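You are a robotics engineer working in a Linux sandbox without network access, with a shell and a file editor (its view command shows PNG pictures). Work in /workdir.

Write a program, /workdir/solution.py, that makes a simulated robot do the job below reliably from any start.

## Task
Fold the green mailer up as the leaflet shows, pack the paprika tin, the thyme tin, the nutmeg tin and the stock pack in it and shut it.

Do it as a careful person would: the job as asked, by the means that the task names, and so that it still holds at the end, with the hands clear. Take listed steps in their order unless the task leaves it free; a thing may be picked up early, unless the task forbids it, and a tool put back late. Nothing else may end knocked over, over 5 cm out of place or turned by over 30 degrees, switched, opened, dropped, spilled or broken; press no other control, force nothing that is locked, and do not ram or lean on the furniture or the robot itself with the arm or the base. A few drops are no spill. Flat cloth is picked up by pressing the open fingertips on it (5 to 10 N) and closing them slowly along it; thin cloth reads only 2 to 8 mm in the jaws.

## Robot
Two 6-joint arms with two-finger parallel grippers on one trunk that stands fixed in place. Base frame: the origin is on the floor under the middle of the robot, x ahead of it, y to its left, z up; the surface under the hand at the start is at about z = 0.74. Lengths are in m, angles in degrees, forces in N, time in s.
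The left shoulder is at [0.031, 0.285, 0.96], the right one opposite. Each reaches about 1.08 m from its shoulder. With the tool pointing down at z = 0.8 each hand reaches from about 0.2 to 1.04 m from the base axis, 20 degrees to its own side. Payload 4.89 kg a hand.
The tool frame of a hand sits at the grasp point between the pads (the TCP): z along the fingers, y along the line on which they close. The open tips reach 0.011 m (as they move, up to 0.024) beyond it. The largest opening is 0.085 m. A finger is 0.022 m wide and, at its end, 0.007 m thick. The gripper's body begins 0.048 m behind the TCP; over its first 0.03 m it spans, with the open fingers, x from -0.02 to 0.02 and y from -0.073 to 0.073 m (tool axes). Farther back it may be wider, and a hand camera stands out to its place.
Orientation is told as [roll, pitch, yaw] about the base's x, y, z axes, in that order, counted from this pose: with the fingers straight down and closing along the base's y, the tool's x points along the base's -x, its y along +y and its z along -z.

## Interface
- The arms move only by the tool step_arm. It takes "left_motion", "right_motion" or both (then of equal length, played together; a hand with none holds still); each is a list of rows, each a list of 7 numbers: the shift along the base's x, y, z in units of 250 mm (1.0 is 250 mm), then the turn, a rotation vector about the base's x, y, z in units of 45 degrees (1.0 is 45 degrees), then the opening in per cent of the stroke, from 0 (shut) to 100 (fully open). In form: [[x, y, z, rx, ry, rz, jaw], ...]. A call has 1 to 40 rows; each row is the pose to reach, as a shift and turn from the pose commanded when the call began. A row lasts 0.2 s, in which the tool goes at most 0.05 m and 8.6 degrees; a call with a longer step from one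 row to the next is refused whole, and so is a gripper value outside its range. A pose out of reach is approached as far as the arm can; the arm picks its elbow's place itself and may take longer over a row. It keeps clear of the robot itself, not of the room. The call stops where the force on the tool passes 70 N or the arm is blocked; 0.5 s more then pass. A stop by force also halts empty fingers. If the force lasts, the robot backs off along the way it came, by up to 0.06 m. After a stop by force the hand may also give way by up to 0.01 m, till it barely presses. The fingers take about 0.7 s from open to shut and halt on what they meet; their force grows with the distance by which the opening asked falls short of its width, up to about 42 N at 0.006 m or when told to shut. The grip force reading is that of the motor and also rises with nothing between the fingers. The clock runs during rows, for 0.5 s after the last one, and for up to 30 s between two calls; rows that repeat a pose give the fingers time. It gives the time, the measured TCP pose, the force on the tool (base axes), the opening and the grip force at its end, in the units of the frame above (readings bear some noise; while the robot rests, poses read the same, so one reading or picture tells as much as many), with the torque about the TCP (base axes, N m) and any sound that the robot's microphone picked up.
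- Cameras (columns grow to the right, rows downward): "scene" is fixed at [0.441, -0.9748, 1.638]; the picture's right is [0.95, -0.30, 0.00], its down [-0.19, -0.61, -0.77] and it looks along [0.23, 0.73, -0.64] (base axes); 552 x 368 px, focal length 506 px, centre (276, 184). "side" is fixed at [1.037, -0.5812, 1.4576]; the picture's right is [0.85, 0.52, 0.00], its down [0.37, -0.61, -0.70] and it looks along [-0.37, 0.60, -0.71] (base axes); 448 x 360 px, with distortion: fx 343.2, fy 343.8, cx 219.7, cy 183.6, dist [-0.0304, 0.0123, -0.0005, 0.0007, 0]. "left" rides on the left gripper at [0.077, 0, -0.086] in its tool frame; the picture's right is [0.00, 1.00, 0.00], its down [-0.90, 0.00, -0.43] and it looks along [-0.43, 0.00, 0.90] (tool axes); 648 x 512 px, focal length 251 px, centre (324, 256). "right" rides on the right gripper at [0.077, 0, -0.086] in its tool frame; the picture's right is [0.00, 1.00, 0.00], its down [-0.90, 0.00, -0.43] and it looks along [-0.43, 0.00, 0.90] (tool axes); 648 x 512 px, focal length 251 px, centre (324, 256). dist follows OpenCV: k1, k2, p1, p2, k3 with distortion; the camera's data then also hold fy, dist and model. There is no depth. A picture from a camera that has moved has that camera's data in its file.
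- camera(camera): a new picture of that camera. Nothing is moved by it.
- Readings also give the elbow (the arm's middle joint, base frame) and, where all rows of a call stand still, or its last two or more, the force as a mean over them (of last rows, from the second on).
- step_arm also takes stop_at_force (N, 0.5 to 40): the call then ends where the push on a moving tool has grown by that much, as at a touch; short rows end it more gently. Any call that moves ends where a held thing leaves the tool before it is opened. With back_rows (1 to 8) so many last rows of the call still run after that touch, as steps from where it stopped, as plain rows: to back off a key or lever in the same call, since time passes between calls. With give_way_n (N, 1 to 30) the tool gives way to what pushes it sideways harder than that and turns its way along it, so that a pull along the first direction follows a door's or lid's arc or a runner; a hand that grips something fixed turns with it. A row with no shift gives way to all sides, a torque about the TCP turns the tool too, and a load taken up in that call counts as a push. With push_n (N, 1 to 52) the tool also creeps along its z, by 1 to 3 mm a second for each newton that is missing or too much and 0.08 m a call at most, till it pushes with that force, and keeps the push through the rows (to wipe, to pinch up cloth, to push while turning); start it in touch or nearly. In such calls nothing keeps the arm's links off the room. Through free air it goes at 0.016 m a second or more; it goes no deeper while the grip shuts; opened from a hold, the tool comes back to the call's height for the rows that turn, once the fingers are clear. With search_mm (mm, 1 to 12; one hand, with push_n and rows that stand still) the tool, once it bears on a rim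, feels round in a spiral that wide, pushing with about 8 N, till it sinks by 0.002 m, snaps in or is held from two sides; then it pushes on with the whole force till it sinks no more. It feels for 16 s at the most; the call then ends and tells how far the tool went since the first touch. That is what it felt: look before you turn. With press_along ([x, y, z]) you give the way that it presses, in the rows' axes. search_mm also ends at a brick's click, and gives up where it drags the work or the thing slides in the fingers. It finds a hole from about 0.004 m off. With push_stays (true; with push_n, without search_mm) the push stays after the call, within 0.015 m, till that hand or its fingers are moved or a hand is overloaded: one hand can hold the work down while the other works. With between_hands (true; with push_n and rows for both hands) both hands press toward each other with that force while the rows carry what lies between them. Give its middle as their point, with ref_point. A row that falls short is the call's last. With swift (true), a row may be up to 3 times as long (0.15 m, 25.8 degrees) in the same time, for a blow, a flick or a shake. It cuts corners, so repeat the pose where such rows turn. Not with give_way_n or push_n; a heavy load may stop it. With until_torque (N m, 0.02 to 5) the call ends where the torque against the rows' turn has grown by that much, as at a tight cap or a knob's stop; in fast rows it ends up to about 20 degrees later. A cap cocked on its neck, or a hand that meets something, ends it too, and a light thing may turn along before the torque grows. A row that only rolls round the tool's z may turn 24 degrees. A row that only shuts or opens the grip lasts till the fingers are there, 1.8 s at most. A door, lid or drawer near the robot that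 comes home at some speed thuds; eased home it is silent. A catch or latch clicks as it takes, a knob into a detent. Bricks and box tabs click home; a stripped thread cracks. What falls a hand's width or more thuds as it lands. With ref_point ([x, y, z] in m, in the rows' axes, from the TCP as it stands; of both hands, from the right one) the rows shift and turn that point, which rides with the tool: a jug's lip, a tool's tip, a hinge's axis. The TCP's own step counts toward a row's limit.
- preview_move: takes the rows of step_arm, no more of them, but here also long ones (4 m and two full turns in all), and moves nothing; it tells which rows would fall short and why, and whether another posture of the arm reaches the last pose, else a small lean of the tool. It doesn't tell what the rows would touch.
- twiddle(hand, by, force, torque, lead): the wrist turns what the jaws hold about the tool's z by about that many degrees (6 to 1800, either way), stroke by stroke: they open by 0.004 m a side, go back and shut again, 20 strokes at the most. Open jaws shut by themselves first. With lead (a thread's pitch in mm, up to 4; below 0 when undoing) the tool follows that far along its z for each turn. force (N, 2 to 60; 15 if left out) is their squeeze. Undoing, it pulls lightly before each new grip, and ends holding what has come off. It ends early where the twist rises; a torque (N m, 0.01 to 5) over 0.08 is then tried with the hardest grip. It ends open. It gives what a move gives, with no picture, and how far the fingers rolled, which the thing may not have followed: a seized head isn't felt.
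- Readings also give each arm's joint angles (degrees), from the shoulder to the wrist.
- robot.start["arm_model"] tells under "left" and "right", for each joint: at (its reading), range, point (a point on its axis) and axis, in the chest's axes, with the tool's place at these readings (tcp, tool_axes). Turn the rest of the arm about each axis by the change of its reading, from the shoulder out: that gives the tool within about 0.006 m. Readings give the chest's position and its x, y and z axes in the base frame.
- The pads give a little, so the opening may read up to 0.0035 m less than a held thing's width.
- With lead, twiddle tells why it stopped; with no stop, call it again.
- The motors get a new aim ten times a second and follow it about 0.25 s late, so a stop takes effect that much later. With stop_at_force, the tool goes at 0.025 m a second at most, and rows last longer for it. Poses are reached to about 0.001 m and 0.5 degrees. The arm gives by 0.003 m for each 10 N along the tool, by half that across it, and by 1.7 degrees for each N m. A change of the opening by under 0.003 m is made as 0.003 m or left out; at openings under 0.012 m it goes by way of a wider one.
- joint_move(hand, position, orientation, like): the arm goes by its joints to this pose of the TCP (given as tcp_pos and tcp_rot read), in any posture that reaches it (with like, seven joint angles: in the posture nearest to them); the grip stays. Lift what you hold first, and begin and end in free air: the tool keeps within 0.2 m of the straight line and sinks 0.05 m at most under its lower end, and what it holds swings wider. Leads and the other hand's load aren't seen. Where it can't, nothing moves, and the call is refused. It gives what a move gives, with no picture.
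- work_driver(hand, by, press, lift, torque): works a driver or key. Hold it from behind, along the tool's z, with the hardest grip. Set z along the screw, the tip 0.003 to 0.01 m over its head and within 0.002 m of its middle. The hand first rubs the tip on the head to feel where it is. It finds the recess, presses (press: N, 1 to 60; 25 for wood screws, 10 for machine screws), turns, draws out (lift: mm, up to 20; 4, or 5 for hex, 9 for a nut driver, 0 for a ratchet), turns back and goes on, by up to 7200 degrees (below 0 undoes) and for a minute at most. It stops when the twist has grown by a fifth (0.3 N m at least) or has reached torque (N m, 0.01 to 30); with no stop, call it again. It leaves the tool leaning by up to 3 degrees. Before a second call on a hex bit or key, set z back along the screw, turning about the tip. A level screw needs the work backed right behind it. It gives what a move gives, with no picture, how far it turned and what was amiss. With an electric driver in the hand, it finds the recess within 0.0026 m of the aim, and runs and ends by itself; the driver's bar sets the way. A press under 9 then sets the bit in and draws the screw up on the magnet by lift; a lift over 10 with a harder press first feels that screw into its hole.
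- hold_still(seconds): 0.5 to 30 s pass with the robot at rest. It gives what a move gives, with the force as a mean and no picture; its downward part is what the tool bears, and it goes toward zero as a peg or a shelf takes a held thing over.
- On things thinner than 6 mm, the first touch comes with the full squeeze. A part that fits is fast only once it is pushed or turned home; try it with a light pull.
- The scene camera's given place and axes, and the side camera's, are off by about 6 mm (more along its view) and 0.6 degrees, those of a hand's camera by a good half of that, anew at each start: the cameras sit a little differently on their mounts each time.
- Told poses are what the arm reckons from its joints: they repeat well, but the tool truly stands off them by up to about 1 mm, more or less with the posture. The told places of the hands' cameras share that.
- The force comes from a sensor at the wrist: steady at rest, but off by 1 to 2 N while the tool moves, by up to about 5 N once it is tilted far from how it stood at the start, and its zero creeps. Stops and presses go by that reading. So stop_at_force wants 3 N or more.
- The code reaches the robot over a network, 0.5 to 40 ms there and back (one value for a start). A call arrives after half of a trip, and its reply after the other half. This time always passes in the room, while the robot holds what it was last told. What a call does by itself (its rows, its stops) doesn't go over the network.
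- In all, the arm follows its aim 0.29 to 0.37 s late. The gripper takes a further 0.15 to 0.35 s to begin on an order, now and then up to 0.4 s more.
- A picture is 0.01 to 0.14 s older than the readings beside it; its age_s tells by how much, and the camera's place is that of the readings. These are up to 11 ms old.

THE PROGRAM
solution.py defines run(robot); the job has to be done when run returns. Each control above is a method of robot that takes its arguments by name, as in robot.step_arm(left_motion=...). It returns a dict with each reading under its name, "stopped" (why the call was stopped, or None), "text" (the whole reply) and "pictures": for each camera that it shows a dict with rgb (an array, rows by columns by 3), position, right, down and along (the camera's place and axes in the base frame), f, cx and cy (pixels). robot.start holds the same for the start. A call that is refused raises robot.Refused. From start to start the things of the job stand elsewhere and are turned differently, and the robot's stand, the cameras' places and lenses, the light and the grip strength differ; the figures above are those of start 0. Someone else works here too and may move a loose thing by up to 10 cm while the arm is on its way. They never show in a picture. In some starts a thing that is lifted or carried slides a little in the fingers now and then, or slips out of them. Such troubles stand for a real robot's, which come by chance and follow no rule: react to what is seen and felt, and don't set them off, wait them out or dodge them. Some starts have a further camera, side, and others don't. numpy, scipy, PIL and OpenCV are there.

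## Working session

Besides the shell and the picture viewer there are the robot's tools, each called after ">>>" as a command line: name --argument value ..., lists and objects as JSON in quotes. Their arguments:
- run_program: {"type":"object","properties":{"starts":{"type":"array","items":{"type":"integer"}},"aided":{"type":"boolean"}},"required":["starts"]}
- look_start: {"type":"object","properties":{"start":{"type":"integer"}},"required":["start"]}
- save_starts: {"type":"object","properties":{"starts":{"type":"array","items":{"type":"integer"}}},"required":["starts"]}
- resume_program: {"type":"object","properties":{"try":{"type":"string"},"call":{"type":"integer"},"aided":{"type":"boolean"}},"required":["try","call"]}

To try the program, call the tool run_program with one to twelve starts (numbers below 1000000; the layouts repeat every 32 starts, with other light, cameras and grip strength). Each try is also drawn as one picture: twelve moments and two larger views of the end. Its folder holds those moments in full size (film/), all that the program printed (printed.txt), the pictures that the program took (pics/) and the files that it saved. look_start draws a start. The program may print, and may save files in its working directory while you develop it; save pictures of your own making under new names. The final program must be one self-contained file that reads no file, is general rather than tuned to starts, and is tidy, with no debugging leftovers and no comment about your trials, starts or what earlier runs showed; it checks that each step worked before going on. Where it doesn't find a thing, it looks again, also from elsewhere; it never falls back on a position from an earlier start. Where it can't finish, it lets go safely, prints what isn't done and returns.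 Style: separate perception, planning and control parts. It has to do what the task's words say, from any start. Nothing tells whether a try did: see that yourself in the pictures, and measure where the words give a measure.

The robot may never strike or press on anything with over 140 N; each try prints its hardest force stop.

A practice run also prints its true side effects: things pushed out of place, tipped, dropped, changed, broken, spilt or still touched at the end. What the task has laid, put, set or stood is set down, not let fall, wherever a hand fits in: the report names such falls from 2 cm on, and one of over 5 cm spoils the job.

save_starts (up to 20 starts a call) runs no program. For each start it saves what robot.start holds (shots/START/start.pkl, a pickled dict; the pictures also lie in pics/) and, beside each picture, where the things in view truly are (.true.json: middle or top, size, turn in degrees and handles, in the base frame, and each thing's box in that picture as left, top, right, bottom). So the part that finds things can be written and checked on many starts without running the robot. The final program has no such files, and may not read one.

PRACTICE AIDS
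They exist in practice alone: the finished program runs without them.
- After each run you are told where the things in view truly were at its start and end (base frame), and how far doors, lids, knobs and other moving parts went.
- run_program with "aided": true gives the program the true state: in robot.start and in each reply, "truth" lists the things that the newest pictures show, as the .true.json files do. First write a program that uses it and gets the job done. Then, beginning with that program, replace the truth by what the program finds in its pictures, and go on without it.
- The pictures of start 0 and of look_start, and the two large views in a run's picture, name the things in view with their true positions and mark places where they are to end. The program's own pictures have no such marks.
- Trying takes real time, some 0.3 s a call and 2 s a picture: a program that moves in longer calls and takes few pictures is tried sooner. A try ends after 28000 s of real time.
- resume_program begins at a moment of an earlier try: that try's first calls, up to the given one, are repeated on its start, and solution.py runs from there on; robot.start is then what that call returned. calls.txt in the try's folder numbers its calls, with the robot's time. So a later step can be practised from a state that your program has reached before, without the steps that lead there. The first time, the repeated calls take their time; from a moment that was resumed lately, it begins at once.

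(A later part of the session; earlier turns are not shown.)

```bash
cd /workdir && wc -l src/*.py && cat src/1_geometry.py && cat src/2_perception.py
```

```text
  212 src/1_geometry.py
  355 src/2_perception.py
  538 src/3_planning.py
  527 src/4_control.py
  123 src/devwrap.py
 1755 total
"""Fold a roll-end mailer, pack three tins and a stock pack in it and shut it.

Lengths are in mm, angles in degrees and forces in N. The table frame has x to the robot's right,
y away from it and z up from the table top. The mailer's frame lies in the middle of its floor,
with y toward the lid. A side is -1 (left) or +1 (right), for the mailer and for the hands alike.
"""
from contextlib import contextmanager, suppress
from dataclasses import dataclass, field, replace

import cv2
import numpy as np
from scipy.optimize import least_squares
from scipy.spatial.transform import Rotation

# ======================================================================================
# Geometry
# ======================================================================================

LEFT, RIGHT = -1, 1
SIDES = (LEFT, RIGHT)
NAME = {LEFT: "left", RIGHT: "right"}
X, Y, Z = np.eye(3)
TABLE_HEIGHT = 740.0
BASE_TO_TABLE = np.array([[0.0, -1, 0], [1, 0, 0], [0, 0, 1]])
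OPEN = 85.0
CARD = 3.0
WORK_LINE = 15.0  # The mailer is worked on at this x, which keeps the left wrist off the wall.


class Failure(Exception):
    """A step could not be brought to its end."""


def vec(*values):
    return np.array(values, float)


def cos_sin(angle):
    return vec(np.cos(np.radians(angle)), np.sin(np.radians(angle)))


def turn(axis, angle):
    return cv2.Rodrigues(np.asarray(axis, float) * np.radians(angle))[0]


def wrap(angle, period=360):
    return (angle + period / 2) % period - period / 2


def table_point(base_point):
    return BASE_TO_TABLE @ (1000 * np.asarray(base_point, float)) - TABLE_HEIGHT * Z


def tip_reach(opening):
    """How far the fingertips stand beyond the TCP at this opening."""
    return np.sqrt(57.5**2 - (opening / 2 - 5.7) ** 2) - 33.2


def attitude(spin=0.0, right=0.0, back=0.0):
    """Tool axes: upright with the jaws along x and the camera in front, then spun and leant."""
    upright = np.array([[0.0, -1, 0], [-1, 0, 0], [0, 0, -1]])
    return turn(X, -back) @ turn(Y, right) @ turn(Z, spin) @ upright


@dataclass(frozen=True)
class Frame:
    """A place and a turn on the table top."""

    x: float = 0.0
    y: float = 0.0
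    yaw: float = 0.0

    @property
    def axes(self):
        return turn(Z, self.yaw)

    @property
    def origin(self):
        return vec(self.x, self.y, 0)

    def outward(self, points):
        return np.asarray(points, float) @ self.axes.T + self.origin

    def inward(self, points):
        return (np.asarray(points, float) - self.origin) @ self.axes


# ---- The die-cut blank ----------------------------------------------------------------

@dataclass(frozen=True)
class Panel:
    """A convex piece of the flat blank; a positive fold about its crease raises it."""

    outline: list
    parent: str = None
    crease: tuple = None
    axis: tuple = None


def blank_pattern():
    def band(half_width, start, end):
        return [(-half_width, start), (half_width, start), (half_width, end), (-half_width, end)]

    tuck = [(88, 231.5), (88, 266), (83, 278), (70, 284)]
    panels = {
        "floor": Panel(band(103.3, -59, 59)),
        "front wall": Panel(band(100, -117, -59), "floor", (0, -59), (-1, 0)),
        "back wall": Panel(band(100, 59, 117), "floor", (0, 59), (1, 0)),
        "lid": Panel(band(92, 117, 231.5), "back wall", (0, 117), (1, 0)),
        "tuck": Panel(tuck + [(-x, y) for x, y in tuck[::-1]], "lid", (0, 231.5), (1, 0)),
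    }
    ear = [(100, 63), (151, 63), (155, 67), (155, 100), (132, 113), (100, 115)]
    flaps = {
        "front ear": ("front wall", [(x, -y) for x, y in ear]),
        "back ear": ("back wall", ear),
        "outer wall": ("floor", [(103.3, -60), (161.4, -60), (161.4, 60), (103.3, 60)]),
        "wall top": ("outer wall", [(161.4, -56), (168.1, -56), (168.1, 56), (161.4, 56)]),
        "inner wall": ("wall top", [(168.1, -56), (224.5, -53.5), (224.5, 53.5), (168.1, 56)]),
        "wing": ("lid", [(92, 120), (104, 123), (114, 130), (126, 144), (141, 168), (141, 208), (92, 225)]),
    }
    for side in SIDES:
        for name, (parent, outline) in flaps.items():
            outline = [(side * x, y) for x, y in outline]
            parent = part(side, parent) if parent in flaps else parent
            panels[part(side, name)] = Panel(outline, parent, (outline[0][0], 0), (0, -side))
    return panels


def part(side, name):
    return f"{NAME[side]} {name}"


PANELS = blank_pattern()


@dataclass(frozen=True)
class Mailer:
    """Where the mailer lies and how far each crease is folded."""

    frame: Frame = Frame()
    folds: dict = field(default_factory=dict)

    def fold(self, name):
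        return self.folds.get(name, 0.0)

    def folded(self, changes):
        return replace(self, folds={**self.folds, **changes})

    def placements(self):
        """For each panel, the rotation and shift that take it from the pattern to the table frame."""
        placed = {"floor": (self.frame.axes, self.frame.origin + CARD / 2 * Z)}
        for name, panel in PANELS.items():
            if panel.parent:
                rotation, shift = placed[panel.parent]
                own, crease = turn((*panel.axis, 0), self.fold(name)), vec(*panel.crease, 0)
                placed[name] = (rotation @ own, rotation @ (crease - own @ crease) + shift)
        return placed

    def corners(self):
        """The corners of each panel's slab."""
        return [np.array([(x, y, z) for x, y in PANELS[name].outline for z in (-CARD / 2, CARD / 2)])
                @ rotation.T + shift for name, (rotation, shift) in self.placements().items()]


# ---- The things to pack ---------------------------------------------------------------

STOCK = "stock pack"
HUES = {"paprika tin": (-22, 12), "nutmeg tin": (13, 31), STOCK: (34, 58), "thyme tin": (-105, -50)}
TIN_SIZE, STOCK_SIZE = vec(48, 48, 20), vec(64, 32, 19)


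@dataclass(frozen=True)
class Footprint:
    """A rectangle on the table, grown by a radius."""

    frame: Frame
    half: tuple
    radius: float = 0.0

    def gap(self, points):
        """The least distance from these points to it; below 0 for one inside."""
        beyond = np.abs(self.frame.inward(points)[:, :2]) - self.half
        return np.min(np.linalg.norm(np.maximum(beyond, 0), axis=1) + np.minimum(beyond.max(axis=1), 0)) - self.radius


@dataclass(frozen=True)
class Thing:
    """A tin or the stock pack, whose long side lies along its frame's x."""

    name: str
    frame: Frame

    @property
    def size(self):
        return STOCK_SIZE if self.name == STOCK else TIN_SIZE

    @property
    def place(self):
        return vec(self.frame.x, self.frame.y)

    @property
    def footprint(self):
        if self.name == STOCK:
            return Footprint(self.frame, self.size[:2] / 2)
        return Footprint(self.frame, (0, 0), self.size[0] / 2)

    def corners(self, foot=0.0):
        if self.name == STOCK:
            rim = [self.size[:2] / 2 * (x, y) for x in np.linspace(-1, 1, 7) for y in (-1, 0, 1)]
        else:
            rim = [self.size[0] / 2 * cos_sin(angle) for angle in range(0, 360, 12)]
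        return self.frame.outward([(*point, foot + z) for z in (0, self.size[2]) for point in rim])


# ======================================================================================
# Perception
# ======================================================================================

# The part of a hand camera's picture that the open gripper hides, in units of the focal length.
GRIPPER_SHADOW = [(0, 0.65), (0.41, 0.65), (0.28, 0.35), (0.29, 0.12), (0.51, 0.12), (0.66, 0.35),
                  (0.94, 0.44), (1.6, 0.95), (1.6, 1.5), (0, 1.5)]


class View:
    """One picture of a hand camera. Its trim corrects how that camera sits on its mount."""

    def __init__(self, side, picture, trim):
        self.side, self.trim = side, trim
        self.position = table_point(picture["position"])
        self.axes = np.array([picture[key] for key in ("right", "down", "along")]) @ BASE_TO_TABLE.T
        self.focal = vec(picture["f"], picture.get("fy", picture["f"]))
        self.middle = vec(picture["cx"], picture["cy"]) - 0.5
        self.distortion = picture.get("dist")
        rgb = cv2.GaussianBlur(np.asarray(picture["rgb"], np.float32), (0, 0), 0.6)
        self.clear = np.zeros(rgb.shape[:2], np.float32)
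        self.clear[3:-3, 3:-3] = 1
        for side in SIDES:
            shadow = np.array(GRIPPER_SHADOW) * (side, 1) * self.focal + self.middle
            cv2.fillPoly(self.clear, [np.round(shadow).astype(np.int32)], 0)
        self.rgb = self._balanced(rgb)
        red, green, blue = cv2.split(self.rgb)
        self.excess = np.minimum(green - red, 4 * (green - blue) + 20)
        self.tint = self.excess / (green + red + 20)
        self.green = np.clip((self.tint - 0.1) / 0.12, 0, 1)

    def _balanced(self, rgb):
        """The picture with the colour cast of its bright, pale parts taken out."""
        pixels = rgb[::4, ::4][self.clear[::4, ::4] > 0]
        pale = pixels[pixels.min(axis=1) >= np.percentile(pixels.min(axis=1), 70)]
        white = np.median(pale, axis=0) + 1
        return rgb * (white.mean() / white)

    @property
    def eye(self):
        return self.position + self.trim[:3] @ self.axes

    def project(self, points):
        axes = cv2.Rodrigues(np.radians(self.trim[3:]))[0] @ self.axes
        local = (np.asarray(points, float) - self.eye) @ axes.T
        flat = local[..., :2] / np.maximum(local[..., 2:], 1.0)
        if self.distortion is not None:
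            k1, k2, p1, p2, k3 = self.distortion
            x, y = np.clip(flat[..., 0], -2, 2), np.clip(flat[..., 1], -2, 2)
            r2 = x * x + y * y
            radial = 1 + r2 * (k1 + r2 * (k2 + r2 * k3))
            flat = np.stack([x * radial + 2 * p1 * x * y + p2 * (r2 + 2 * x * x),
                             y * radial + 2 * p2 * x * y + p1 * (r2 + 2 * y * y)], axis=-1)
        return np.clip(flat * self.focal + self.middle, -5000, 5000)

    def hue_mask(self, name):
        """The pixels that have the colour of this thing."""
        hue, _, value = cv2.split(cv2.cvtColor(self.rgb, cv2.COLOR_RGB2HSV))
        vivid = (value - self.rgb.min(axis=2)) / (value + 25) > 0.3
        low, high = HUES[name]
        return (vivid & (wrap(hue) > low) & (wrap(hue) < high)) * self.clear


def sample(image, pixels):
    """The image's values at a two-dimensional array of pixel places; 0 outside of it."""
    return cv2.remap(image, pixels.astype(np.float32), None, cv2.INTER_LINEAR)


def table_grid(xs, ys, z=0.0):
    x, y = np.meshgrid(xs, ys)
    return np.stack([x, y, np.full(x.shape, z)], axis=-1)


def fused(views, images, points, default=0.0):
    """The mean of the images at these points, over the views that show them."""
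    total, weight = 0.2 * default, 0.2
    for view, image in zip(views, images):
        pixels = view.project(points)
        seen = sample(view.clear, pixels)
        total, weight = total + seen * sample(image, pixels), weight + seen
    return total / weight


# ---- The table's front edge -----------------------------------------------------------

def find_table_edge(views):
    """A frame on the table's front edge: the straight line where the floor gives way to the top."""
    xs, ys = np.arange(-450.0, 451, 10), np.arange(380.0, 700)
    best_score, best = 0.03, None
    for yaw in np.arange(-4, 4.1, 0.25):
        points = Frame(yaw=yaw).outward(table_grid(xs, ys))
        steps = []
        for view in views:
            pixels = view.project(points)
            usable = cv2.erode(sample(view.clear * (view.green < 0.3), pixels), np.ones((17, 1))) > 0.99
            light = np.log(sample(view.rgb.min(axis=2), pixels) + 10)
            kernel = np.float32([[-1], [-1], [-2], [-3], [-4], [0], [4], [3], [2], [1], [1]]) / 11
            steps.append(np.where(usable, np.clip(cv2.filter2D(light, -1, kernel), -0.4, 0.4), np.nan))
        steps = np.hstack(steps)
        scores = np.nansum(steps, axis=1) / (np.isfinite(steps).sum(axis=1) + 40)
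        if scores.max() > best_score:
            best_score, best = scores.max(), (ys[scores.argmax()], yaw)
    return best and Frame(*Frame(yaw=best[1]).outward((WORK_LINE, best[0], 0))[:2], best[1])


# ---- The mailer -----------------------------------------------------------------------

def half_planes(outline):
    """Outward normals and offsets of a convex outline's sides."""
    corners = np.array(outline, float)
    normals = (np.roll(corners, -1, axis=0) - corners)[:, ::-1] * (1, -1)
    normals /= np.linalg.norm(normals, axis=1, keepdims=True)
    normals *= np.sign(np.sum(normals * (corners - corners.mean(axis=0)), axis=1, keepdims=True))
    return normals, np.sum(normals * corners, axis=1)


BOUNDS = [half_planes(panel.outline) for panel in PANELS.values()]


def within(index, points, margin=0.0):
    normals, offsets = BOUNDS[index]
    return np.all(points[..., :2] @ normals.T < offsets + margin, axis=-1)


def rim_samples(spacing=6.0):
    """Points along all panels' rims: panel number, place, outward normal, and whether the rim is cut."""
    owners, places, normals = [], [], []
    for index, panel in enumerate(PANELS.values()):
        corners = np.array(panel.outline, float)
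        for start, end, normal in zip(corners, np.roll(corners, -1, axis=0), BOUNDS[index][0]):
            count = max(1, round(np.linalg.norm(end - start) / spacing))
            for share in (np.arange(count) + 0.5) / count:
                owners.append(index)
                places.append((*(start + share * (end - start)), 0))
                normals.append((*normal, 0))
    places, normals = np.array(places), np.array(normals)
    creased = np.any([within(index, places + 0.8 * normals) for index in range(len(PANELS))], axis=0)
    return np.array(owners), places, normals, ~creased


RIM_OWNER, RIM_PLACE, RIM_NORMAL, RIM_CUT = rim_samples()


def stacked_placements(mailer):
    placed = mailer.placements()
    return np.array([placed[name][0] for name in PANELS]), np.array([placed[name][1] for name in PANELS])


def place_points(placements, owners, points):
    rotations, shifts = placements
    return np.einsum("nij,nj->ni", rotations[owners], points) + shifts[owners]


@dataclass
class Rim:
    """The rim points at which a view should show green giving way to another colour."""

    view: View
    owners: np.ndarray
    points: np.ndarray
    normals: np.ndarray
    seen_at: np.ndarray = None
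    found: np.ndarray = None

    def misses(self, placements):
        """How far, in pixels, the model's rim lies from the rim that was seen."""
        pixels = self.view.project(place_points(placements, self.owners, self.points))
        return np.sum((pixels - self.seen_at) * self.normals, axis=1)[self.found]


def visible_rim(mailer, view):
    rotations, shifts = placements = stacked_placements(mailer)
    eyes = np.einsum("nji,nj->ni", rotations, view.eye - shifts)
    points = RIM_PLACE + np.outer(np.sign(eyes[RIM_OWNER, 2]), CARD / 2 * Z)
    places = place_points(placements, RIM_OWNER, points)
    pixels = view.project(places)
    along = view.project(place_points(placements, RIM_OWNER, points + np.cross(Z, RIM_NORMAL))) - pixels
    across = view.project(place_points(placements, RIM_OWNER, points + RIM_NORMAL)) - pixels
    normals = along[:, ::-1] * (1, -1) / (np.linalg.norm(along, axis=1, keepdims=True) + 1e-9)
    normals *= np.sign(np.sum(normals * across, axis=1, keepdims=True))

    sight = eyes[RIM_OWNER] - points
    distance = np.linalg.norm(sight, axis=1)
    usable = np.abs(sight[:, 2]) > 0.12 * distance
    for index, eye in enumerate(eyes):
        local = (places - shifts[index]) @ rotations[index]
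        beyond = local[:, 2] * eye[2] < 0
        crossing = local + (eye - local) * (local[:, 2:] / (local[:, 2:] - eye[2] + 1e-9))
        usable &= ~(beyond & within(index, crossing, 1.5) & (RIM_OWNER != index))

    silhouette = np.zeros(view.clear.shape, np.uint8)
    for corners in mailer.corners():
        cv2.fillConvexPoly(silhouette, cv2.convexHull(np.round(view.project(corners)).astype(np.int32)), 1)
    on_outline = sample(silhouette, (pixels + 3.5 * normals)[None])[0] == 0
    cut_width = CARD * np.sum(sight * RIM_NORMAL, axis=1) / distance**2 * view.focal[0]
    usable &= on_outline | (RIM_CUT & (cut_width > 1.0))
    usable &= sample(view.clear, pixels[None])[0] > 0.99
    return Rim(view, RIM_OWNER[usable], points[usable], normals[usable], pixels[usable])


def traced_rim(mailer, view, reach):
    """The visible rim, each point moved to the nearest end of the green within so many pixels."""
    rim = visible_rim(mailer, view)
    rim.found = np.zeros(len(rim.owners), bool)
    if len(rim.owners):
        offsets = np.arange(-reach - 3, reach + 3.1, 0.5)
        pixels = rim.seen_at[:, None] + offsets[None, :, None] * rim.normals[:, None]
        tint, excess = sample(view.tint, pixels), sample(view.excess, pixels)
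        inside = np.maximum(tint[:, 2:-10], tint[:, :-12])
        outside = np.min([tint[:, 8:-4], tint[:, 10:-2], tint[:, 12:]], axis=0)
        drop = excess[:, 4:-8] - excess[:, 8:-4]
        peak = (drop >= np.roll(drop, 1, axis=1)) & (drop >= np.roll(drop, -1, axis=1))
        peak[:, [0, -1]] = False
        ends = peak & (drop > 3) & (inside > 0.15) & (outside < 0.62 * inside)
        merit = ends * np.sqrt(np.abs(drop)) / (1 + (offsets[6:-6] / reach) ** 2)
        best, rows = np.clip(merit.argmax(axis=1), 1, drop.shape[1] - 2), np.arange(len(drop))
        before, top, after = (drop[rows, best + k] for k in (-1, 0, 1))
        shift = offsets[6:-6][best] + 0.25 * (after - before) / np.maximum(2 * top - before - after, 1e-3)
        rim.found = ends.any(axis=1)
        rim.seen_at = rim.seen_at + (shift * rim.found)[:, None] * rim.normals
    return rim


def rim_evidence(mailer, views, names=None, reach=2):
    """How many rim points of these panels the views bear out, and how many they should show."""
    wanted = [index for index, name in enumerate(PANELS) if names is None or name in names]
    found = np.concatenate([rim.found[np.isin(rim.owners, wanted)]
                            for rim in (traced_rim(mailer, view, reach) for view in views)])
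    return found.sum(), len(found)


def agreement(mailer, views, names=None):
    found, expected = rim_evidence(mailer, views, names)
    return found / (expected + 1)


def best_fit(mailers, views):
    return max(mailers, key=lambda mailer: agreement(mailer, views))


def refine(mailer, views, creases=(), trims=(), reaches=(10, 6, 4, 3)):
    """Fit the mailer's place, these creases and, in place, these camera trims to the rims seen."""
    start = np.concatenate([[mailer.frame.x, mailer.frame.y, mailer.frame.yaw],
                            [mailer.fold(name) for name in creases], *trims])
    spread = np.concatenate([[20, 20, 10], np.full(len(creases), 6), *([4, 4, 4, 0.6, 0.6, 0.6] for _ in trims)])

    def unpack(values):
        for number, trim in enumerate(trims):
            trim[:] = values[3 + len(creases) + 6 * number:][:6]
        return Mailer(Frame(*values[:3]), {**mailer.folds, **dict(zip(creases, values[3:]))})

    def residuals(values, rims):
        placements = stacked_placements(unpack(values))
        return np.concatenate([rim.misses(placements) for rim in rims] + [0.5 * (values - start) / spread])

    values = start
    for reach in reaches:
        rims = [traced_rim(unpack(values), view, reach) for view in views]
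        values = least_squares(residuals, values, args=(rims,), loss="cauchy", f_scale=reach / 4,
                               x_scale=spread, max_nfev=12).x
    return unpack(values)


def carried_by(name):
    """This panel and all that hang on it."""
    return [name] + [child for other, panel in PANELS.items() if panel.parent == name for child in carried_by(other)]


def scan_crease(mailer, views, name, low, high):
    """The mailer with this crease at the fold, between low and high, that suits the views best."""
    def merit(fold):
        found, expected = rim_evidence(mailer.folded({name: fold}), views, carried_by(name), reach=3)
        return found - 0.45 * expected

    folds = np.arange(low, high + 1, 2.0 if len(carried_by(name)) > 3 else 4.0)
    merits = np.convolve([merit(fold) for fold in folds], [0.25, 0.5, 0.25], "same")
    return mailer.folded({name: float(folds[merits.argmax()])})


def follow(mailer, views, ranges):
    """The mailer after some work on it: each crease of ranges may now be folded anywhere within its range."""
    mailer = refine(mailer, views, reaches=(10, 6))
    for name, (low, high) in ranges.items():
        mailer = scan_crease(mailer, views, name, low, high)
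    return refine(mailer, views, list(ranges), reaches=(6, 4, 3))


def search(mailer, views, span, yaw_span):
    """Look for the mailer, folded as it is, within these spans of its last place and turn."""
    lattice = table_grid(np.arange(-220.0, 221, 20), np.arange(-110.0, 281, 20)).reshape(-1, 3)
    owners, spots = np.nonzero([within(index, lattice, -2) for index in range(len(PANELS))])
    body = place_points(stacked_placements(replace(mailer, frame=Frame())), owners, lattice[spots])
    greens = [cv2.GaussianBlur(view.green, (0, 0), 2) for view in views]

    def best_near(frame, span, step, yaw):
        offsets = np.arange(-span, span + 1, step)
        origins = table_grid(frame.x + offsets, frame.y + offsets).reshape(-1, 1, 3)
        cover = fused(views, greens, origins + body @ turn(Z, yaw).T, default=0.5).mean(axis=1)
        return cover.max(), Frame(*origins[cover.argmax(), 0, :2], wrap(yaw))

    def best_first(candidates):
        return [frame for _, frame in sorted(candidates, key=lambda candidate: -candidate[0])]

    yaws = mailer.frame.yaw + np.arange(-yaw_span, yaw_span + 1, 9)
    coarse = best_first(best_near(mailer.frame, span, 18, yaw) for yaw in yaws)[:5]
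    fine = [best_first(best_near(frame, 16, 4, frame.yaw + more) for more in range(-6, 7, 2))[0] for frame in coarse]
    return best_fit([refine(replace(mailer, frame=frame), views) for frame in fine], views)


# ---- The things to pack ---------------------------------------------------------------

def find_thing(name, views, xs, ys, foot=0.0):
    """The thing of this name as it lies within a region of the table, or None."""
    masks = [view.hue_mask(name) for view in views]
    grid = table_grid(np.arange(*xs, 4.0), np.arange(*ys, 4.0), foot + 14)
    share = fused(views, masks, grid).astype(np.float32)
    score = cv2.GaussianBlur(share, (0, 0), 2.5) - cv2.GaussianBlur(share, (0, 0), 12)
    if score.max() < 0.2:
        return None
    spot = grid.reshape(-1, 3)[score.argmax()]
    directions = np.array([cos_sin(angle) for angle in range(0, 360, 10)])
    outlines = [(view, blob_extents(view, mask, spot, directions)) for view, mask in zip(views, masks)]
    outlines = [(view, extents) for view, extents in outlines if extents is not None]
    if not outlines:
        return Thing(name, Frame(*spot[:2]))

    def residuals(values):
        corners = Thing(name, Frame(*values)).corners(foot)
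        return np.concatenate([(view.project(corners) @ directions.T).max(axis=0) - extents
                               for view, extents in outlines])

    yaws = (-60, -15, 30, 75) if name == STOCK else (0,)
    fit = min((least_squares(residuals, [*spot[:2], yaw], loss="cauchy", f_scale=1.5, max_nfev=40) for yaw in yaws),
              key=lambda result: result.cost)
    return Thing(name, Frame(*fit.x[:2], wrap(fit.x[2], 180) if name == STOCK else 0.0))


def blob_extents(view, mask, spot, directions):
    """How far the coloured blob at this spot reaches in each direction, or None if it is not all in view."""
    pixel = view.project(spot)
    radius = 24 * view.focal[0] / np.linalg.norm(spot - view.eye)
    ring = view.project(spot + 40 * np.c_[directions, np.zeros(len(directions))])
    if sample(view.clear, ring[None]).min() < 0.99:
        return None
    size = max(2, round(radius / 7))
    solid = cv2.morphologyEx(mask.astype(np.uint8), cv2.MORPH_CLOSE, np.ones((3, 3)))
    cores = cv2.morphologyEx(solid, cv2.MORPH_OPEN, np.ones((size, size)))
    _, labels, _, middles = cv2.connectedComponentsWithStats(cores)
    near = [label for label, middle in enumerate(middles) if label and np.linalg.norm(middle - pixel) < 1.1 * radius]
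    rows, columns = np.nonzero(np.isin(labels, near))
    if len(rows) < 0.5 * radius**2:
        return None
    return (np.c_[columns, rows] @ directions.T).max(axis=0) + 0.3
```

```bash
cd /workdir && cat src/3_planning.py
```

```text
# ======================================================================================
# Planning
# ======================================================================================

BALL = 5.5  # Shut fingertips are nearly a ball, whose middle lies so far up the fingers.


@dataclass(frozen=True)
class Pose:
    """A hand's TCP, its tool axes and the opening of its jaws."""

    point: np.ndarray
    axes: np.ndarray
    opening: float

    def on(self, frame):
        return Pose(frame.outward(self.point), frame.axes @ self.axes, self.opening)

    def shifted(self, x=0.0, y=0.0, z=0.0):
        return replace(self, point=self.point + (x, y, z))

    def withdrawn(self, distance):
        return replace(self, point=self.point - distance * self.axes[:, 2])

    def opened(self, opening):
        return replace(self, opening=min(max(opening, 0.0), OPEN))


@dataclass(frozen=True)
class Stroke:
    """Poses passed in one go, at so many mm and degrees a row; it may end at a force or with a pause."""

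    poses: list
    step: float = 40.0
    swing: float = 8.0
    dwell: float = 0.0
    stop: float = None

    def on(self, frame):
        return replace(self, poses=[pose.on(frame) for pose in self.poses])


@dataclass(frozen=True)
class Hold:
    """A hand that comes straight down from a height and keeps the mailer pressed on the table."""

    side: int
    touch: Pose
    height: float
    force: float = 35.0


def tip(point, axes, opening=0.0, inset=0.0):
    """The pose that brings the fingertips' middle, or a point so far up the fingers, to this point."""
    return Pose(vec(*point) - (tip_reach(opening) - inset) * axes[:, 2], axes, opening)


def ball(point, axes):
    return tip(point, axes, inset=BALL)


def rows_along(aims, paths, step, swing):
    """The rows that take one or both hands from their aims through their paths, in step with each other."""
    rows, last = [], {side: aims[side] for side in paths}
    for index in range(max(map(len, paths.values()))):
        goals = {side: path[min(index, len(path) - 1)] for side, path in paths.items()}
        shifts = {side: goals[side].point - last[side].point for side in paths}
        turns = {side: Rotation.from_matrix(goals[side].axes @ last[side].axes.T).as_rotvec() for side in paths}
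        count = int(np.ceil(max(1, *(np.linalg.norm(shift) / step for shift in shifts.values()),
                                *(np.degrees(np.linalg.norm(angle)) / swing for angle in turns.values()))))
        rows += [{side: Pose(last[side].point + share * shifts[side],
                             Rotation.from_rotvec(share * turns[side]).as_matrix() @ last[side].axes,
                             goals[side].opening) for side in paths} for share in np.arange(1, count + 1) / count]
        last = goals
    return rows


# ---- Places to look from --------------------------------------------------------------

def table_lookout(side, number):
    """Poses high over the table, in the table frame."""
    x, y, z, spin, lean = [(270, 730, 250, 90, -20), (190, 690, 250, -40, 0), (220, 580, 260, 0, 0),
                           (250, 790, 250, 30, -5)][number]
    return tip((side * x, y, z), attitude(side * spin, side * lean), OPEN)


LOOKOUTS = [((215, -20, 150), 0, 35, -8), ((235, 10, 200), 0, 25, 0), ((190, -45, 190), 0, 25, -10),
            ((200, 40, 140), -70, 0, 0), ((115, 10, 110), 0, 0, 0), ((135, 40, 130), 90, 0, 0)]


def mailer_lookout(side, number=0):
    """Poses beside the mailer, in its frame. Each step starts and ends at the first one.

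    The last three, spun to different sides, show how the camera sits on its mount.
    """
    (x, y, z), spin, lean, back = LOOKOUTS[number]
    return tip((side * x, y, z), attitude(side * spin, side * lean, back), OPEN)


# ---- Sliding the blank ----------------------------------------------------------------

@dataclass(frozen=True)
class Berth:
    """How the mailer is to lie at the table's edge, and where the two hands press to slide it there."""

    overhang: float
    pivot: np.ndarray
    radius: float
    slack: float

    def goal(self, edge):
        return Frame(*edge.outward((0, self.overhang, 0))[:2], edge.yaw)

    def reached(self, frame, edge):
        ends = self.goal(edge).inward(frame.outward([(side * self.radius, 0, 0) for side in SIDES]))
        return np.abs(ends[:, 1]).max() < self.slack and abs(ends[:, 0].mean()) < 15 and ends[1, 0] > 0

    def pull(self, frame, edge):
        """The frames through which one pull takes the mailer; it is turned only near its goal."""
        start, end = frame.outward(self.pivot), self.goal(edge).outward(self.pivot)
        limit = 56 if np.linalg.norm(end - start) < 60 else 6
        angle = np.clip(wrap(edge.yaw - frame.yaw), -limit, limit)
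        shares = np.linspace(0, 1, 7)
        return [Frame(*(start + share * (end - start) - turn(Z, yaw) @ self.pivot)[:2], yaw)
                for share, yaw in zip(shares, frame.yaw + shares * angle)]

    def pressing_poses(self, side, frames):
        middle = (frames[0].yaw + frames[-1].yaw) / 2
        return [tip(frame.outward(self.pivot) + (*side * self.radius * cos_sin(frame.yaw - middle), CARD),
                    attitude(frame.yaw - middle), 24) for frame in frames]

    def sweep(self, frame, edge):
        """All the frames through which the mailer will pass."""
        frames = [frame]
        while not self.reached(frames[-1], edge):
            frames += self.pull(frames[-1], edge)[1:]
        return frames


BLANK_AT_EDGE = Berth(80, vec(0, 40, 0), 105, 4.5)
FRONT_WALL_OVER_EDGE = Berth(80, vec(0, 5, 0), 170, 16)
SIDE_FLAPS_OVER_EDGE = Berth(34, vec(0, 15, 0), 170, 4.0)
BOX_YAW = 5.0  # The folded box stands askew, so that the wrist which folds the tuck is not stretched straight.


# ---- Holding it down ------------------------------------------------------------------

def floor_hold(side):
    return Hold(side, tip((side * 40, -12, CARD), attitude(side * 90, side * 22)), 95)


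def rim_hold(side):
    return Hold(side, ball((side * 102.5, -25, 66.5), attitude(0, side * 40)), 40, 30)


LID_HOLD = Hold(LEFT, tip((-25, -10, CARD), attitude(0, 0, -25), OPEN), 40, 25)
FLAP_HOLD = Hold(LEFT, tip((-150, -25, CARD), attitude(-90, -35), 45), 90)
FRONT_WALL_HOLD = Hold(LEFT, tip((-35, 12, CARD), attitude(0, 0, -8), OPEN), 95)


# ---- Back wall and front wall ---------------------------------------------------------

def behind_back_wall(fold, radius, x, axes):
    c, s = cos_sin(fold)
    return ball((x, 59 + radius * c + 13 * s, 1.5 + radius * s - 13 * c), axes)


def behind_lid(fold, x=66):
    axes = attitude(np.interp(fold, [15, 90], [-90, 0]), np.interp(fold, [15, 90], [70, 50]),
                    np.interp(fold, [15, 100], [0, 5]))
    return behind_back_wall(fold, np.interp(fold, [15, 60], [205, 196]), x, axes)


def seesaw():
    """The left hand tips the blank over the table's edge, and the right one slips under the lid's end."""
    def presser(z, y=-108):
        return tip((-40, y, z), attitude(-90))

    def lifter(x, z):
        return ball((x, 266, z), attitude(-90, 70))

    approach = {LEFT: [presser(70), presser(14)],
                RIGHT: [tip((190, 150, 100), attitude(-45, 45)), lifter(120, 42)]}
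    return approach, [(LEFT, Stroke([presser(-5)], step=4)),
                      (RIGHT, Stroke([lifter(108, 27), lifter(66, 27)], step=15)),
                      (LEFT, Stroke([presser(8)], step=3)),
                      (LEFT, Stroke([presser(45, -95)]))]


def lid_lift():
    """From under the lid's end, the right hand swings lid and back wall up, and lets them sink back."""
    return [Stroke([behind_lid(fold) for fold in (15, 22, 30, 45, 60, 75, 90, 100, 110)], step=30),
            Stroke([behind_lid(fold) for fold in (90, 70, 55, 42, 34)] + [behind_lid(34, 200)]),
            Stroke([tip((220, 120, 140), attitude(-30, 50))])]


def back_wall_fold(rest, top):
    """The right hand leans the lid forward, runs down to the back wall and creases that hard."""
    def on_wall(fold, right=30, back=10):
        return behind_back_wall(fold, np.interp(fold, [150, 175], [47, 43]), -20, attitude(0, right, back))

    start = min(rest, 85) - 10
    return [Stroke([tip((230, 120, 160), attitude(-20, 50)), behind_lid(start, 200)]),
            Stroke([behind_lid(fold) for fold in np.linspace(start, 122, 7)]),
            Stroke([behind_back_wall(122, 190, 55, attitude(0, 40, 10)),
                    behind_back_wall(121, 100, 30, attitude(0, 35, 10)), on_wall(118, back=15)], step=30),
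            Stroke([on_wall(fold) for fold in np.linspace(130, top, 4)], step=8, dwell=6),
            Stroke([on_wall(fold, 35, back) for fold, back in ((130, 10), (115, 15), (100, 22), (76, 30))], step=20),
            Stroke([tip((120, 110, 90), attitude(0, 40, 15)), tip((230, 80, 120), attitude(0, 35))])]


def front_wall_fold(rest, top):
    """The right hand wedges up the overhanging front wall by its edge, and folds it far over."""
    axes = attitude(0, 12, -25)

    def on_wall(fold):
        outward, inward = cos_sin(180 - fold), cos_sin(90 - fold)
        if fold < 65:
            place = 58 * outward - 1.5 * inward - 10 * cos_sin(25) + 10 * cos_sin(-65)
        else:
            place = 48 * outward - np.interp(fold, [65, 90, 125, 155], [11.5, 13, 11.8, 7]) * inward
        return ball((62, place[0] - 59, place[1] + 1.5), axes)

    start = max(0, rest - 20)
    down = [tip((100, -134, 90), axes), tip((62, -134, 25), axes)]
    if start == 0:
        down += [tip((62, -134, -33), axes), on_wall(0).shifted(z=-18)]
    return [Stroke(down, step=30),
            Stroke([on_wall(fold) for fold in np.linspace(start, 120, 13)], step=8),
            Stroke([on_wall(fold) for fold in np.linspace(128, top, 4)], step=10, dwell=6),
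            Stroke([on_wall(fold) for fold in range(135, 60, -15)], step=20),
            Stroke([tip((120, -110, 100), axes)])]


def wall_nudge(end):
    """The right hand pushes a sagging front (-1) or back (+1) wall upright again."""
    axes = attitude(0, 45, 25) if end > 0 else attitude(0, 25, -10)

    def at(x, y):
        return tip((x, end * y, 45), axes, inset=3).shifted(*(-end * 11 * axes[:, 0]))

    return [Stroke([tip((190, end * 95, 70), axes), at(150, 90), at(78, 85)]),
            Stroke([at(78, 58)], step=8, dwell=1),
            Stroke([at(78, 85), at(170, 90)], step=25)]


# ---- Ears and side walls --------------------------------------------------------------

def ear_fold(side, end, top):
    """One hand sweeps the front (-1) or back (+1) ear of its side far in over the floor."""
    def on_ear(fold):
        c, s = cos_sin(fold)
        x, y = vec(100, -61) + 40 * vec(c, s) + (1.5 + 7 * abs(s) + 11 * abs(c)) * vec(s, -c)
        if end > 0:
            axes = attitude(0, side * np.interp(fold, [70, 120], [50, 15]), np.interp(fold, [25, 60], [0, -22]))
        else:
            axes = attitude(0, side * np.interp(fold, [30, 120], [35, 15]))
        return tip((side * x, -end * y, 20), axes, inset=4)

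    axes = attitude(0, side * (50 if end > 0 else 35))
    way = [(195, 20, 55), (195, 106, 35), (146, 106, 20)]
    return [Stroke([tip((side * x, end * y, z), axes) for x, y, z in way]),
            Stroke([on_ear(fold) for fold in range(-20, 101, 20)], step=25),
            Stroke([on_ear(fold) for fold in np.linspace(100, top, 5)[1:]], step=15, dwell=5),
            Stroke([on_ear(fold) for fold in (135, 115, 95, 75, 60)] + [on_ear(60).shifted(side * 35, 0, 15)])]


def flap_lift(side):
    """From under its overhanging front edge, one hand raises a side flap."""
    axes = attitude(0, side * 8, -27)

    def under(fold):
        c, s = cos_sin(fold)
        offset = np.interp(fold, [0, 45, 80], [14, 16, 11])
        return ball((side * (103.3 + 76 * c + offset * s), -59, 1.5 + 76 * s - offset * c), axes)

    return [Stroke([ball((side * 180, y, z), axes) for y, z in ((-76, 70), (-76, -26), (-59, -26))], step=30),
            Stroke([under(fold) for fold in (0, 10, 20)], step=8),
            Stroke([under(fold) for fold in (35, 50, 65, 80)], step=14, dwell=1),
            Stroke([under(fold) for fold in (60, 40, 25)], step=25),
            Stroke([tip((side * 240, -70, 35), attitude(0, side * 20, -15))])]


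def wall_top_crease(side, again):
    """One hand stands the raised flap up and bends it over close to the wall's top, so that this crease goes first.

    Where the inner wall has already taken a bend, the hand presses on the narrow wall top itself.
    """
    def at(x, z, lean):
        return ball((side * x, 0, z), attitude(0, side * lean))

    def behind(fold, radius):
        c, s = cos_sin(fold)
        return at(103.3 + radius * c + 8 * s, 1.5 + radius * s - 8 * c, 62)

    def over(fold, radius, lean, offset=8):
        c, s = cos_sin(fold)
        return at(103.3 - radius * s + offset * c, 59.6 + radius * c + offset * s, lean)

    if again:
        rise = [(30, 50), (50, 50), (65, 52), (80, 54), (92, 56)]
        bend = [(20, 4, 55, 7), (40, 6, 45, 6), (60, 7, 32, 4), (80, 7, 20, 1), (95, 7, 12, -3)]
    else:
        rise = [(42, 76), (55, 77), (68, 78), (80, 79), (90, 79)]
        bend = [(20, 21, 57), (40, 21, 50), (60, 21, 42), (80, 21, 35), (95, 23, 30), (105, 23, 28)]
    return [Stroke([at(232, 45, 52), at(195, 35 if again else 45, 62)]),
            Stroke([behind(*place) for place in rise], step=16),
            Stroke([over(*place) for place in bend], step=6, dwell=2),
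            Stroke([at(92, 80, 35), at(115, 84, 48), at(150, 72, 58), at(195, 45, 65)], step=25)]


def wall_roll(side):
    """The jaws take the bent flap between them and pinch its inner wall down against the outer one."""
    def jaws(outer, inner):
        x, z = vec(*inner) - outer
        middle = (vec(*inner) + outer) / 2
        return tip((side * middle[0], 0, middle[1]), attitude(0, side * np.degrees(np.arctan2(z, -x))), np.hypot(x, z))

    def leaning(inner, lean, short=0.0):
        c, s = cos_sin(lean)
        gap = (105 - inner[0] + max(0, -s) * 37.5) / c
        return jaws(inner + gap * vec(c, -s), inner).opened(gap - short)

    gather = [((160, 22), (138, 74)), ((135, 23), (106, 82)), ((113, 24), (74, 78)), ((105.5, 24), (54, 62))]
    fold = [((50, 42), 20), ((57, 27), 5), ((66, 18), -7), ((74, 14), -13), ((79, 14), -13)]
    roll = [((82, 15), -10), ((85, 17), -6), ((89, 19), -2), ((93, 20), 2), ((95, 21), 5)]
    shut = jaws((105, 21), (95, 21))
    return ([Stroke([jaws((200, 22), (181, 66))] * 4)]
            + [Stroke([jaws(*place)], step=10) for place in gather]
            + [Stroke([leaning(*place)] * 2, step=10) for place in fold]
            + [Stroke([leaning(*place, short=4)] * 2, step=10, swing=2) for place in roll]
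            + [Stroke([shut.opened(0)] * 3), Stroke([shut.opened(35)] * 3), Stroke([shut.opened(35).shifted(z=70)])])


def wall_seat(side, y, force):
    """One hand presses on the wall's top, to click its tabs into their slots."""
    def at(z):
        return tip((side * 99, y, z), attitude(0, side * 10))

    return [Stroke([at(92), at(80), at(78), at(68)]), Stroke([at(52)], step=3, stop=force), Stroke([at(95)])]


def wall_pinch(side, z, opening):
    return tip((side * 100, -5, z), attitude(), 10).opened(opening)


# ---- The things to pack ---------------------------------------------------------------

WORK_WIDTH = 335.0  # The hands need the table clear so far to either side of the mailer.
GRIP_HEIGHT = 7.5
CARRY_HEIGHT = 26.0


@dataclass(frozen=True)
class Grasp:
    """A way to take a thing: the jaws' turn, the hand's lean about their line, and the width between them."""

    spin: float
    tilt: float
    width: float

    def at(self, place, lift=0.0):
        axes = turn(Z, self.spin) @ attitude(0, 0, -self.tilt)
        return tip((*place, GRIP_HEIGHT + lift), axes, self.width).opened(self.width - 4)

    def hover(self, place):
        return self.at(place).withdrawn(95).opened(OPEN)


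@dataclass(frozen=True)
class Slot:
    """Where a thing is set down in the mailer, and the x to which it is then pushed, out of the hand's way."""

    place: tuple
    tilt: float
    pushed_to: float = None
    level: float = 0.0


TIN_SLOTS = [Slot((-28, 24), 20, -57), Slot((28, -16), 10, 55), Slot((-14, -16), 10)]
STOCK_SLOT = Slot((21, 32), 20)


def finger_spots(place, spin, width, stroke):
    """The corners of the fingers' footprints when they stand round this place, so far open on each side."""
    spots = [(side * (width / 2 + out), across, 0) for side in SIDES for out in (0, stroke + 13) for across in (-11, 0, 11)]
    return Frame(*place, spin).outward(spots)


def room_among(footprints, points):
    return min([footprint.gap(points) for footprint in footprints], default=np.inf)


def grasps(thing, obstacles, tilts, any_way):
    """The ways to take a thing, the best first. For packing, the stock pack is taken by its ends."""
    if thing.name == STOCK:
        ways = [(wrap(thing.frame.yaw, 180), thing.size[0])]
        ways += [(wrap(thing.frame.yaw + 90, 180), thing.size[1])] * any_way
    else:
        ways = [(spin, thing.size[0]) for spin in (0, 30, -30, 60, -60, 90)]
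    ways.sort(key=lambda way: abs(way[0]) / 30 - min(room_among(obstacles, finger_spots(thing.place, *way, 12)), 8))
    return [Grasp(spin, tilt, width) for spin, width in ways for tilt in tilts]


def gap_to_sweep(places, frames):
    """For each place, about its distance from the flat blank as that passes through these frames."""
    local = np.array([frame.inward(np.c_[places, np.zeros(len(places))])[:, :2] for frame in frames])
    return np.min([(local @ normals.T - offsets).max(axis=-1).min(axis=0) for normals, offsets in BOUNDS], axis=0)


def in_the_way(thing, frames, edge):
    x, y, _ = edge.inward(thing.frame.origin)
    return abs(x) < WORK_WIDTH or thing.frame.y > 890 or y < 25 or gap_to_sweep([thing.place], frames)[0] < 50


def parking_place(thing, others, frames, edge):
    """A free place near a thing, at the side of the table, out of the way of the blank and the hands."""
    xs = np.sign(thing.frame.x) * np.arange(WORK_WIDTH + 25, WORK_WIDTH + 86, 15)
    places = edge.outward(table_grid(xs, np.arange(50, min(350, 860 - edge.y), 15)).reshape(-1, 3))[:, :2]
    room = np.min([gap_to_sweep(places, frames) - 60]
                  + [np.linalg.norm(places - other.place, axis=1) - 85 for other in others], axis=0)
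    merit = np.minimum(room, 0) + 0.3 * np.minimum(room, 25) - 0.03 * np.linalg.norm(places - thing.place, axis=1)
    return places[merit.argmax()]


def free_slot(slot, name, packed):
    """The slot, moved clear of the things that lie in the mailer; failing that, a place on top of one."""
    half = Thing(name, Frame()).size[:2] / 2
    footprints = [thing.footprint for thing in packed]

    def room(place):
        outline = np.vstack([Thing(name, Frame(*place)).corners(), finger_spots(place, 0, 2 * half[0], 3)])
        return min(room_among(footprints, outline), 55 - abs(place[1]) - half[1], 52 - abs(place[0]) - half[0] + 5)

    places = table_grid(np.arange(-28.0, 29, 2), np.arange(-34.0, 35, 2)).reshape(-1, 3)[:, :2]
    best = max(places, key=lambda place: min(room(place), 4) - 0.03 * np.linalg.norm(place - slot.place))
    if room(best) < -1:
        below = min(packed, key=lambda thing: abs(thing.frame.x))
        return Slot(np.clip(below.place, half - (72, 50), (72, 50) - half), slot.tilt, level=below.size[2])
    near = np.linalg.norm(best - slot.place) < 12
    return Slot(best, slot.tilt, slot.pushed_to if near else None)


def tin_push(slot):
    """Shut fingers slide a tin that was set down in the mailer on to its side."""
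    way = np.sign(slot.pushed_to)
    axes, (x, y) = attitude(0, 0, -slot.tilt), slot.place
    start, end = x - way * 44, slot.pushed_to - way * 34
    return [Stroke([tip((start, y, z), axes) for z in (88, 84, 80, 32)]),
            Stroke([tip((start, y, 11), axes)], step=5, stop=8),
            Stroke([tip((end, y, 11), axes)], step=8),
            Stroke([tip((end - way * 6, y, z), axes) for z in (14, 90)])]


def inside_lookout():
    return tip((0, -24, 115), attitude(), OPEN)


# ---- The lid --------------------------------------------------------------------------

def tuck_fold(rest, top):
    """The right hand pinches the upright lid's tuck flap from the side and turns it forward."""
    def at(fold, opening=0.0, x=58):
        c, s = cos_sin(fold)
        return tip((x, 60 - 30 * s, 174 + 30 * c), attitude(fold - 90, 90), opening)

    back = 0.6 * top
    return [Stroke([tip((230, 20, 170), attitude(-45, 45), 50), at(rest, 50, 170), at(rest, 50)]),
            Stroke([at(rest)] * 4),
            Stroke([at(fold) for fold in np.linspace(rest, top, 9)[1:]], swing=5, dwell=4),
            Stroke([at(fold) for fold in np.linspace(top, back, 4)[1:]], swing=5),
            Stroke([at(back, 30)] * 3 + [at(back, 30, 170)])]


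def wing_fold(side, gap):
    """Open jaws sweep a wing forward and round, and pinch it toward the lid till they are this far apart."""
    axes = attitude(-side * 90, side * 70)

    def at(x, front, opening=50.0):
        return tip((side * x, front + opening / 2, 110), axes, opening)

    def on_wing(fold):
        c, s = cos_sin(fold)
        return at(92 + 38 * c + 1.5 * s + np.interp(fold, [0, 60], [-6, 2]),
                  59 - 38 * s + 1.5 * c + np.interp(fold, [0, 60, 100, 130], [7, 5, 1, 0]))

    return [Stroke([tip((side * 195, 50, 140), attitude(-side * 70, side * 55), 50), at(175, 80), at(124, 80)]),
            Stroke([on_wing(fold) for fold in range(0, 121, 15)], step=8),
            Stroke([at(66, 25, 36)] * 3, step=8),
            Stroke([at(60, 35, 26)] * 3, step=8),
            Stroke([at(58, 61 - gap, gap)] * 3, step=8, dwell=5),
            Stroke([at(60, 28, 40)] * 2 + [at(75, 25), at(110, 25), at(165, 25)], step=20)]


def lid_close(side):
    """Open jaws bow the lid and funnel its tuck in behind the front wall; then they push the lid down.

    Gives the strokes up to the tuck's entry, and those after it. Angles are the lid's over the level.
    """
    hinge = vec(59, 59.5)

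    def jaws(front, back):
        y, z = back - front
        return tip((0, *(front + back) / 2), attitude(side * 90, 0, -np.degrees(np.arctan2(z, y))),
                   min(OPEN, np.hypot(y, z)))

    def back_finger(point, lean=0.0):
        return jaws(point + OPEN * cos_sin(180 - lean), point)

    def on_lid(angle, along):
        return hinge + along * cos_sin(180 - angle) + 1.5 * cos_sin(90 - angle)

    def on_tuck(angle, fold, along):
        return hinge + 114.5 * cos_sin(180 - angle) + along * cos_sin(180 - angle + fold) + 1.5 * cos_sin(90 - angle + fold)

    funnel = [(45, 88, 45, 42), (45, 86, 60, 42), (44, 82, 75, 41), (42, 78, 90, 38), (39, 74, 103, 34),
              (34, 68, 112, 30), (28, 62, 113, 28), (22, 60, 110, 24), (16, 60, 104, 16)]
    entry = [Stroke([tip((side * 170, 30, 235), attitude(0, side * 20), OPEN),
                     tip((side * 100, 30, 245), attitude(side * 60), OPEN),
                     back_finger(vec(74, 240)), back_finger(vec(74, 152))]),
             Stroke([back_finger(on_lid(angle, 90), np.interp(angle, [45, 80], [22, 0]))
                     for angle in (90, 80, 72, 66, 60, 52, 45)], step=8)]
    entry += [Stroke([jaws(on_tuck(angle, fold, down), on_lid(angle, along))] * 2, step=8, swing=5)
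              for angle, along, fold, down in funnel]
    home = [Stroke([back_finger(on_lid(15, 60))] * 3),
            Stroke([back_finger(on_lid(6, 60))], step=3, stop=15),
            Stroke([back_finger(on_lid(6, 60)).shifted(z=45)])]
    return entry, home + lid_press(side)


def lid_press(side):
    """Shut fingers press the lid's front down level with the walls."""
    def at(z):
        return tip((0, -45, z), attitude(side * 90))

    return [Stroke([at(115)] * 3 + [at(95)]), Stroke([at(60)], step=3, stop=20, dwell=1), Stroke([at(120)])]
```

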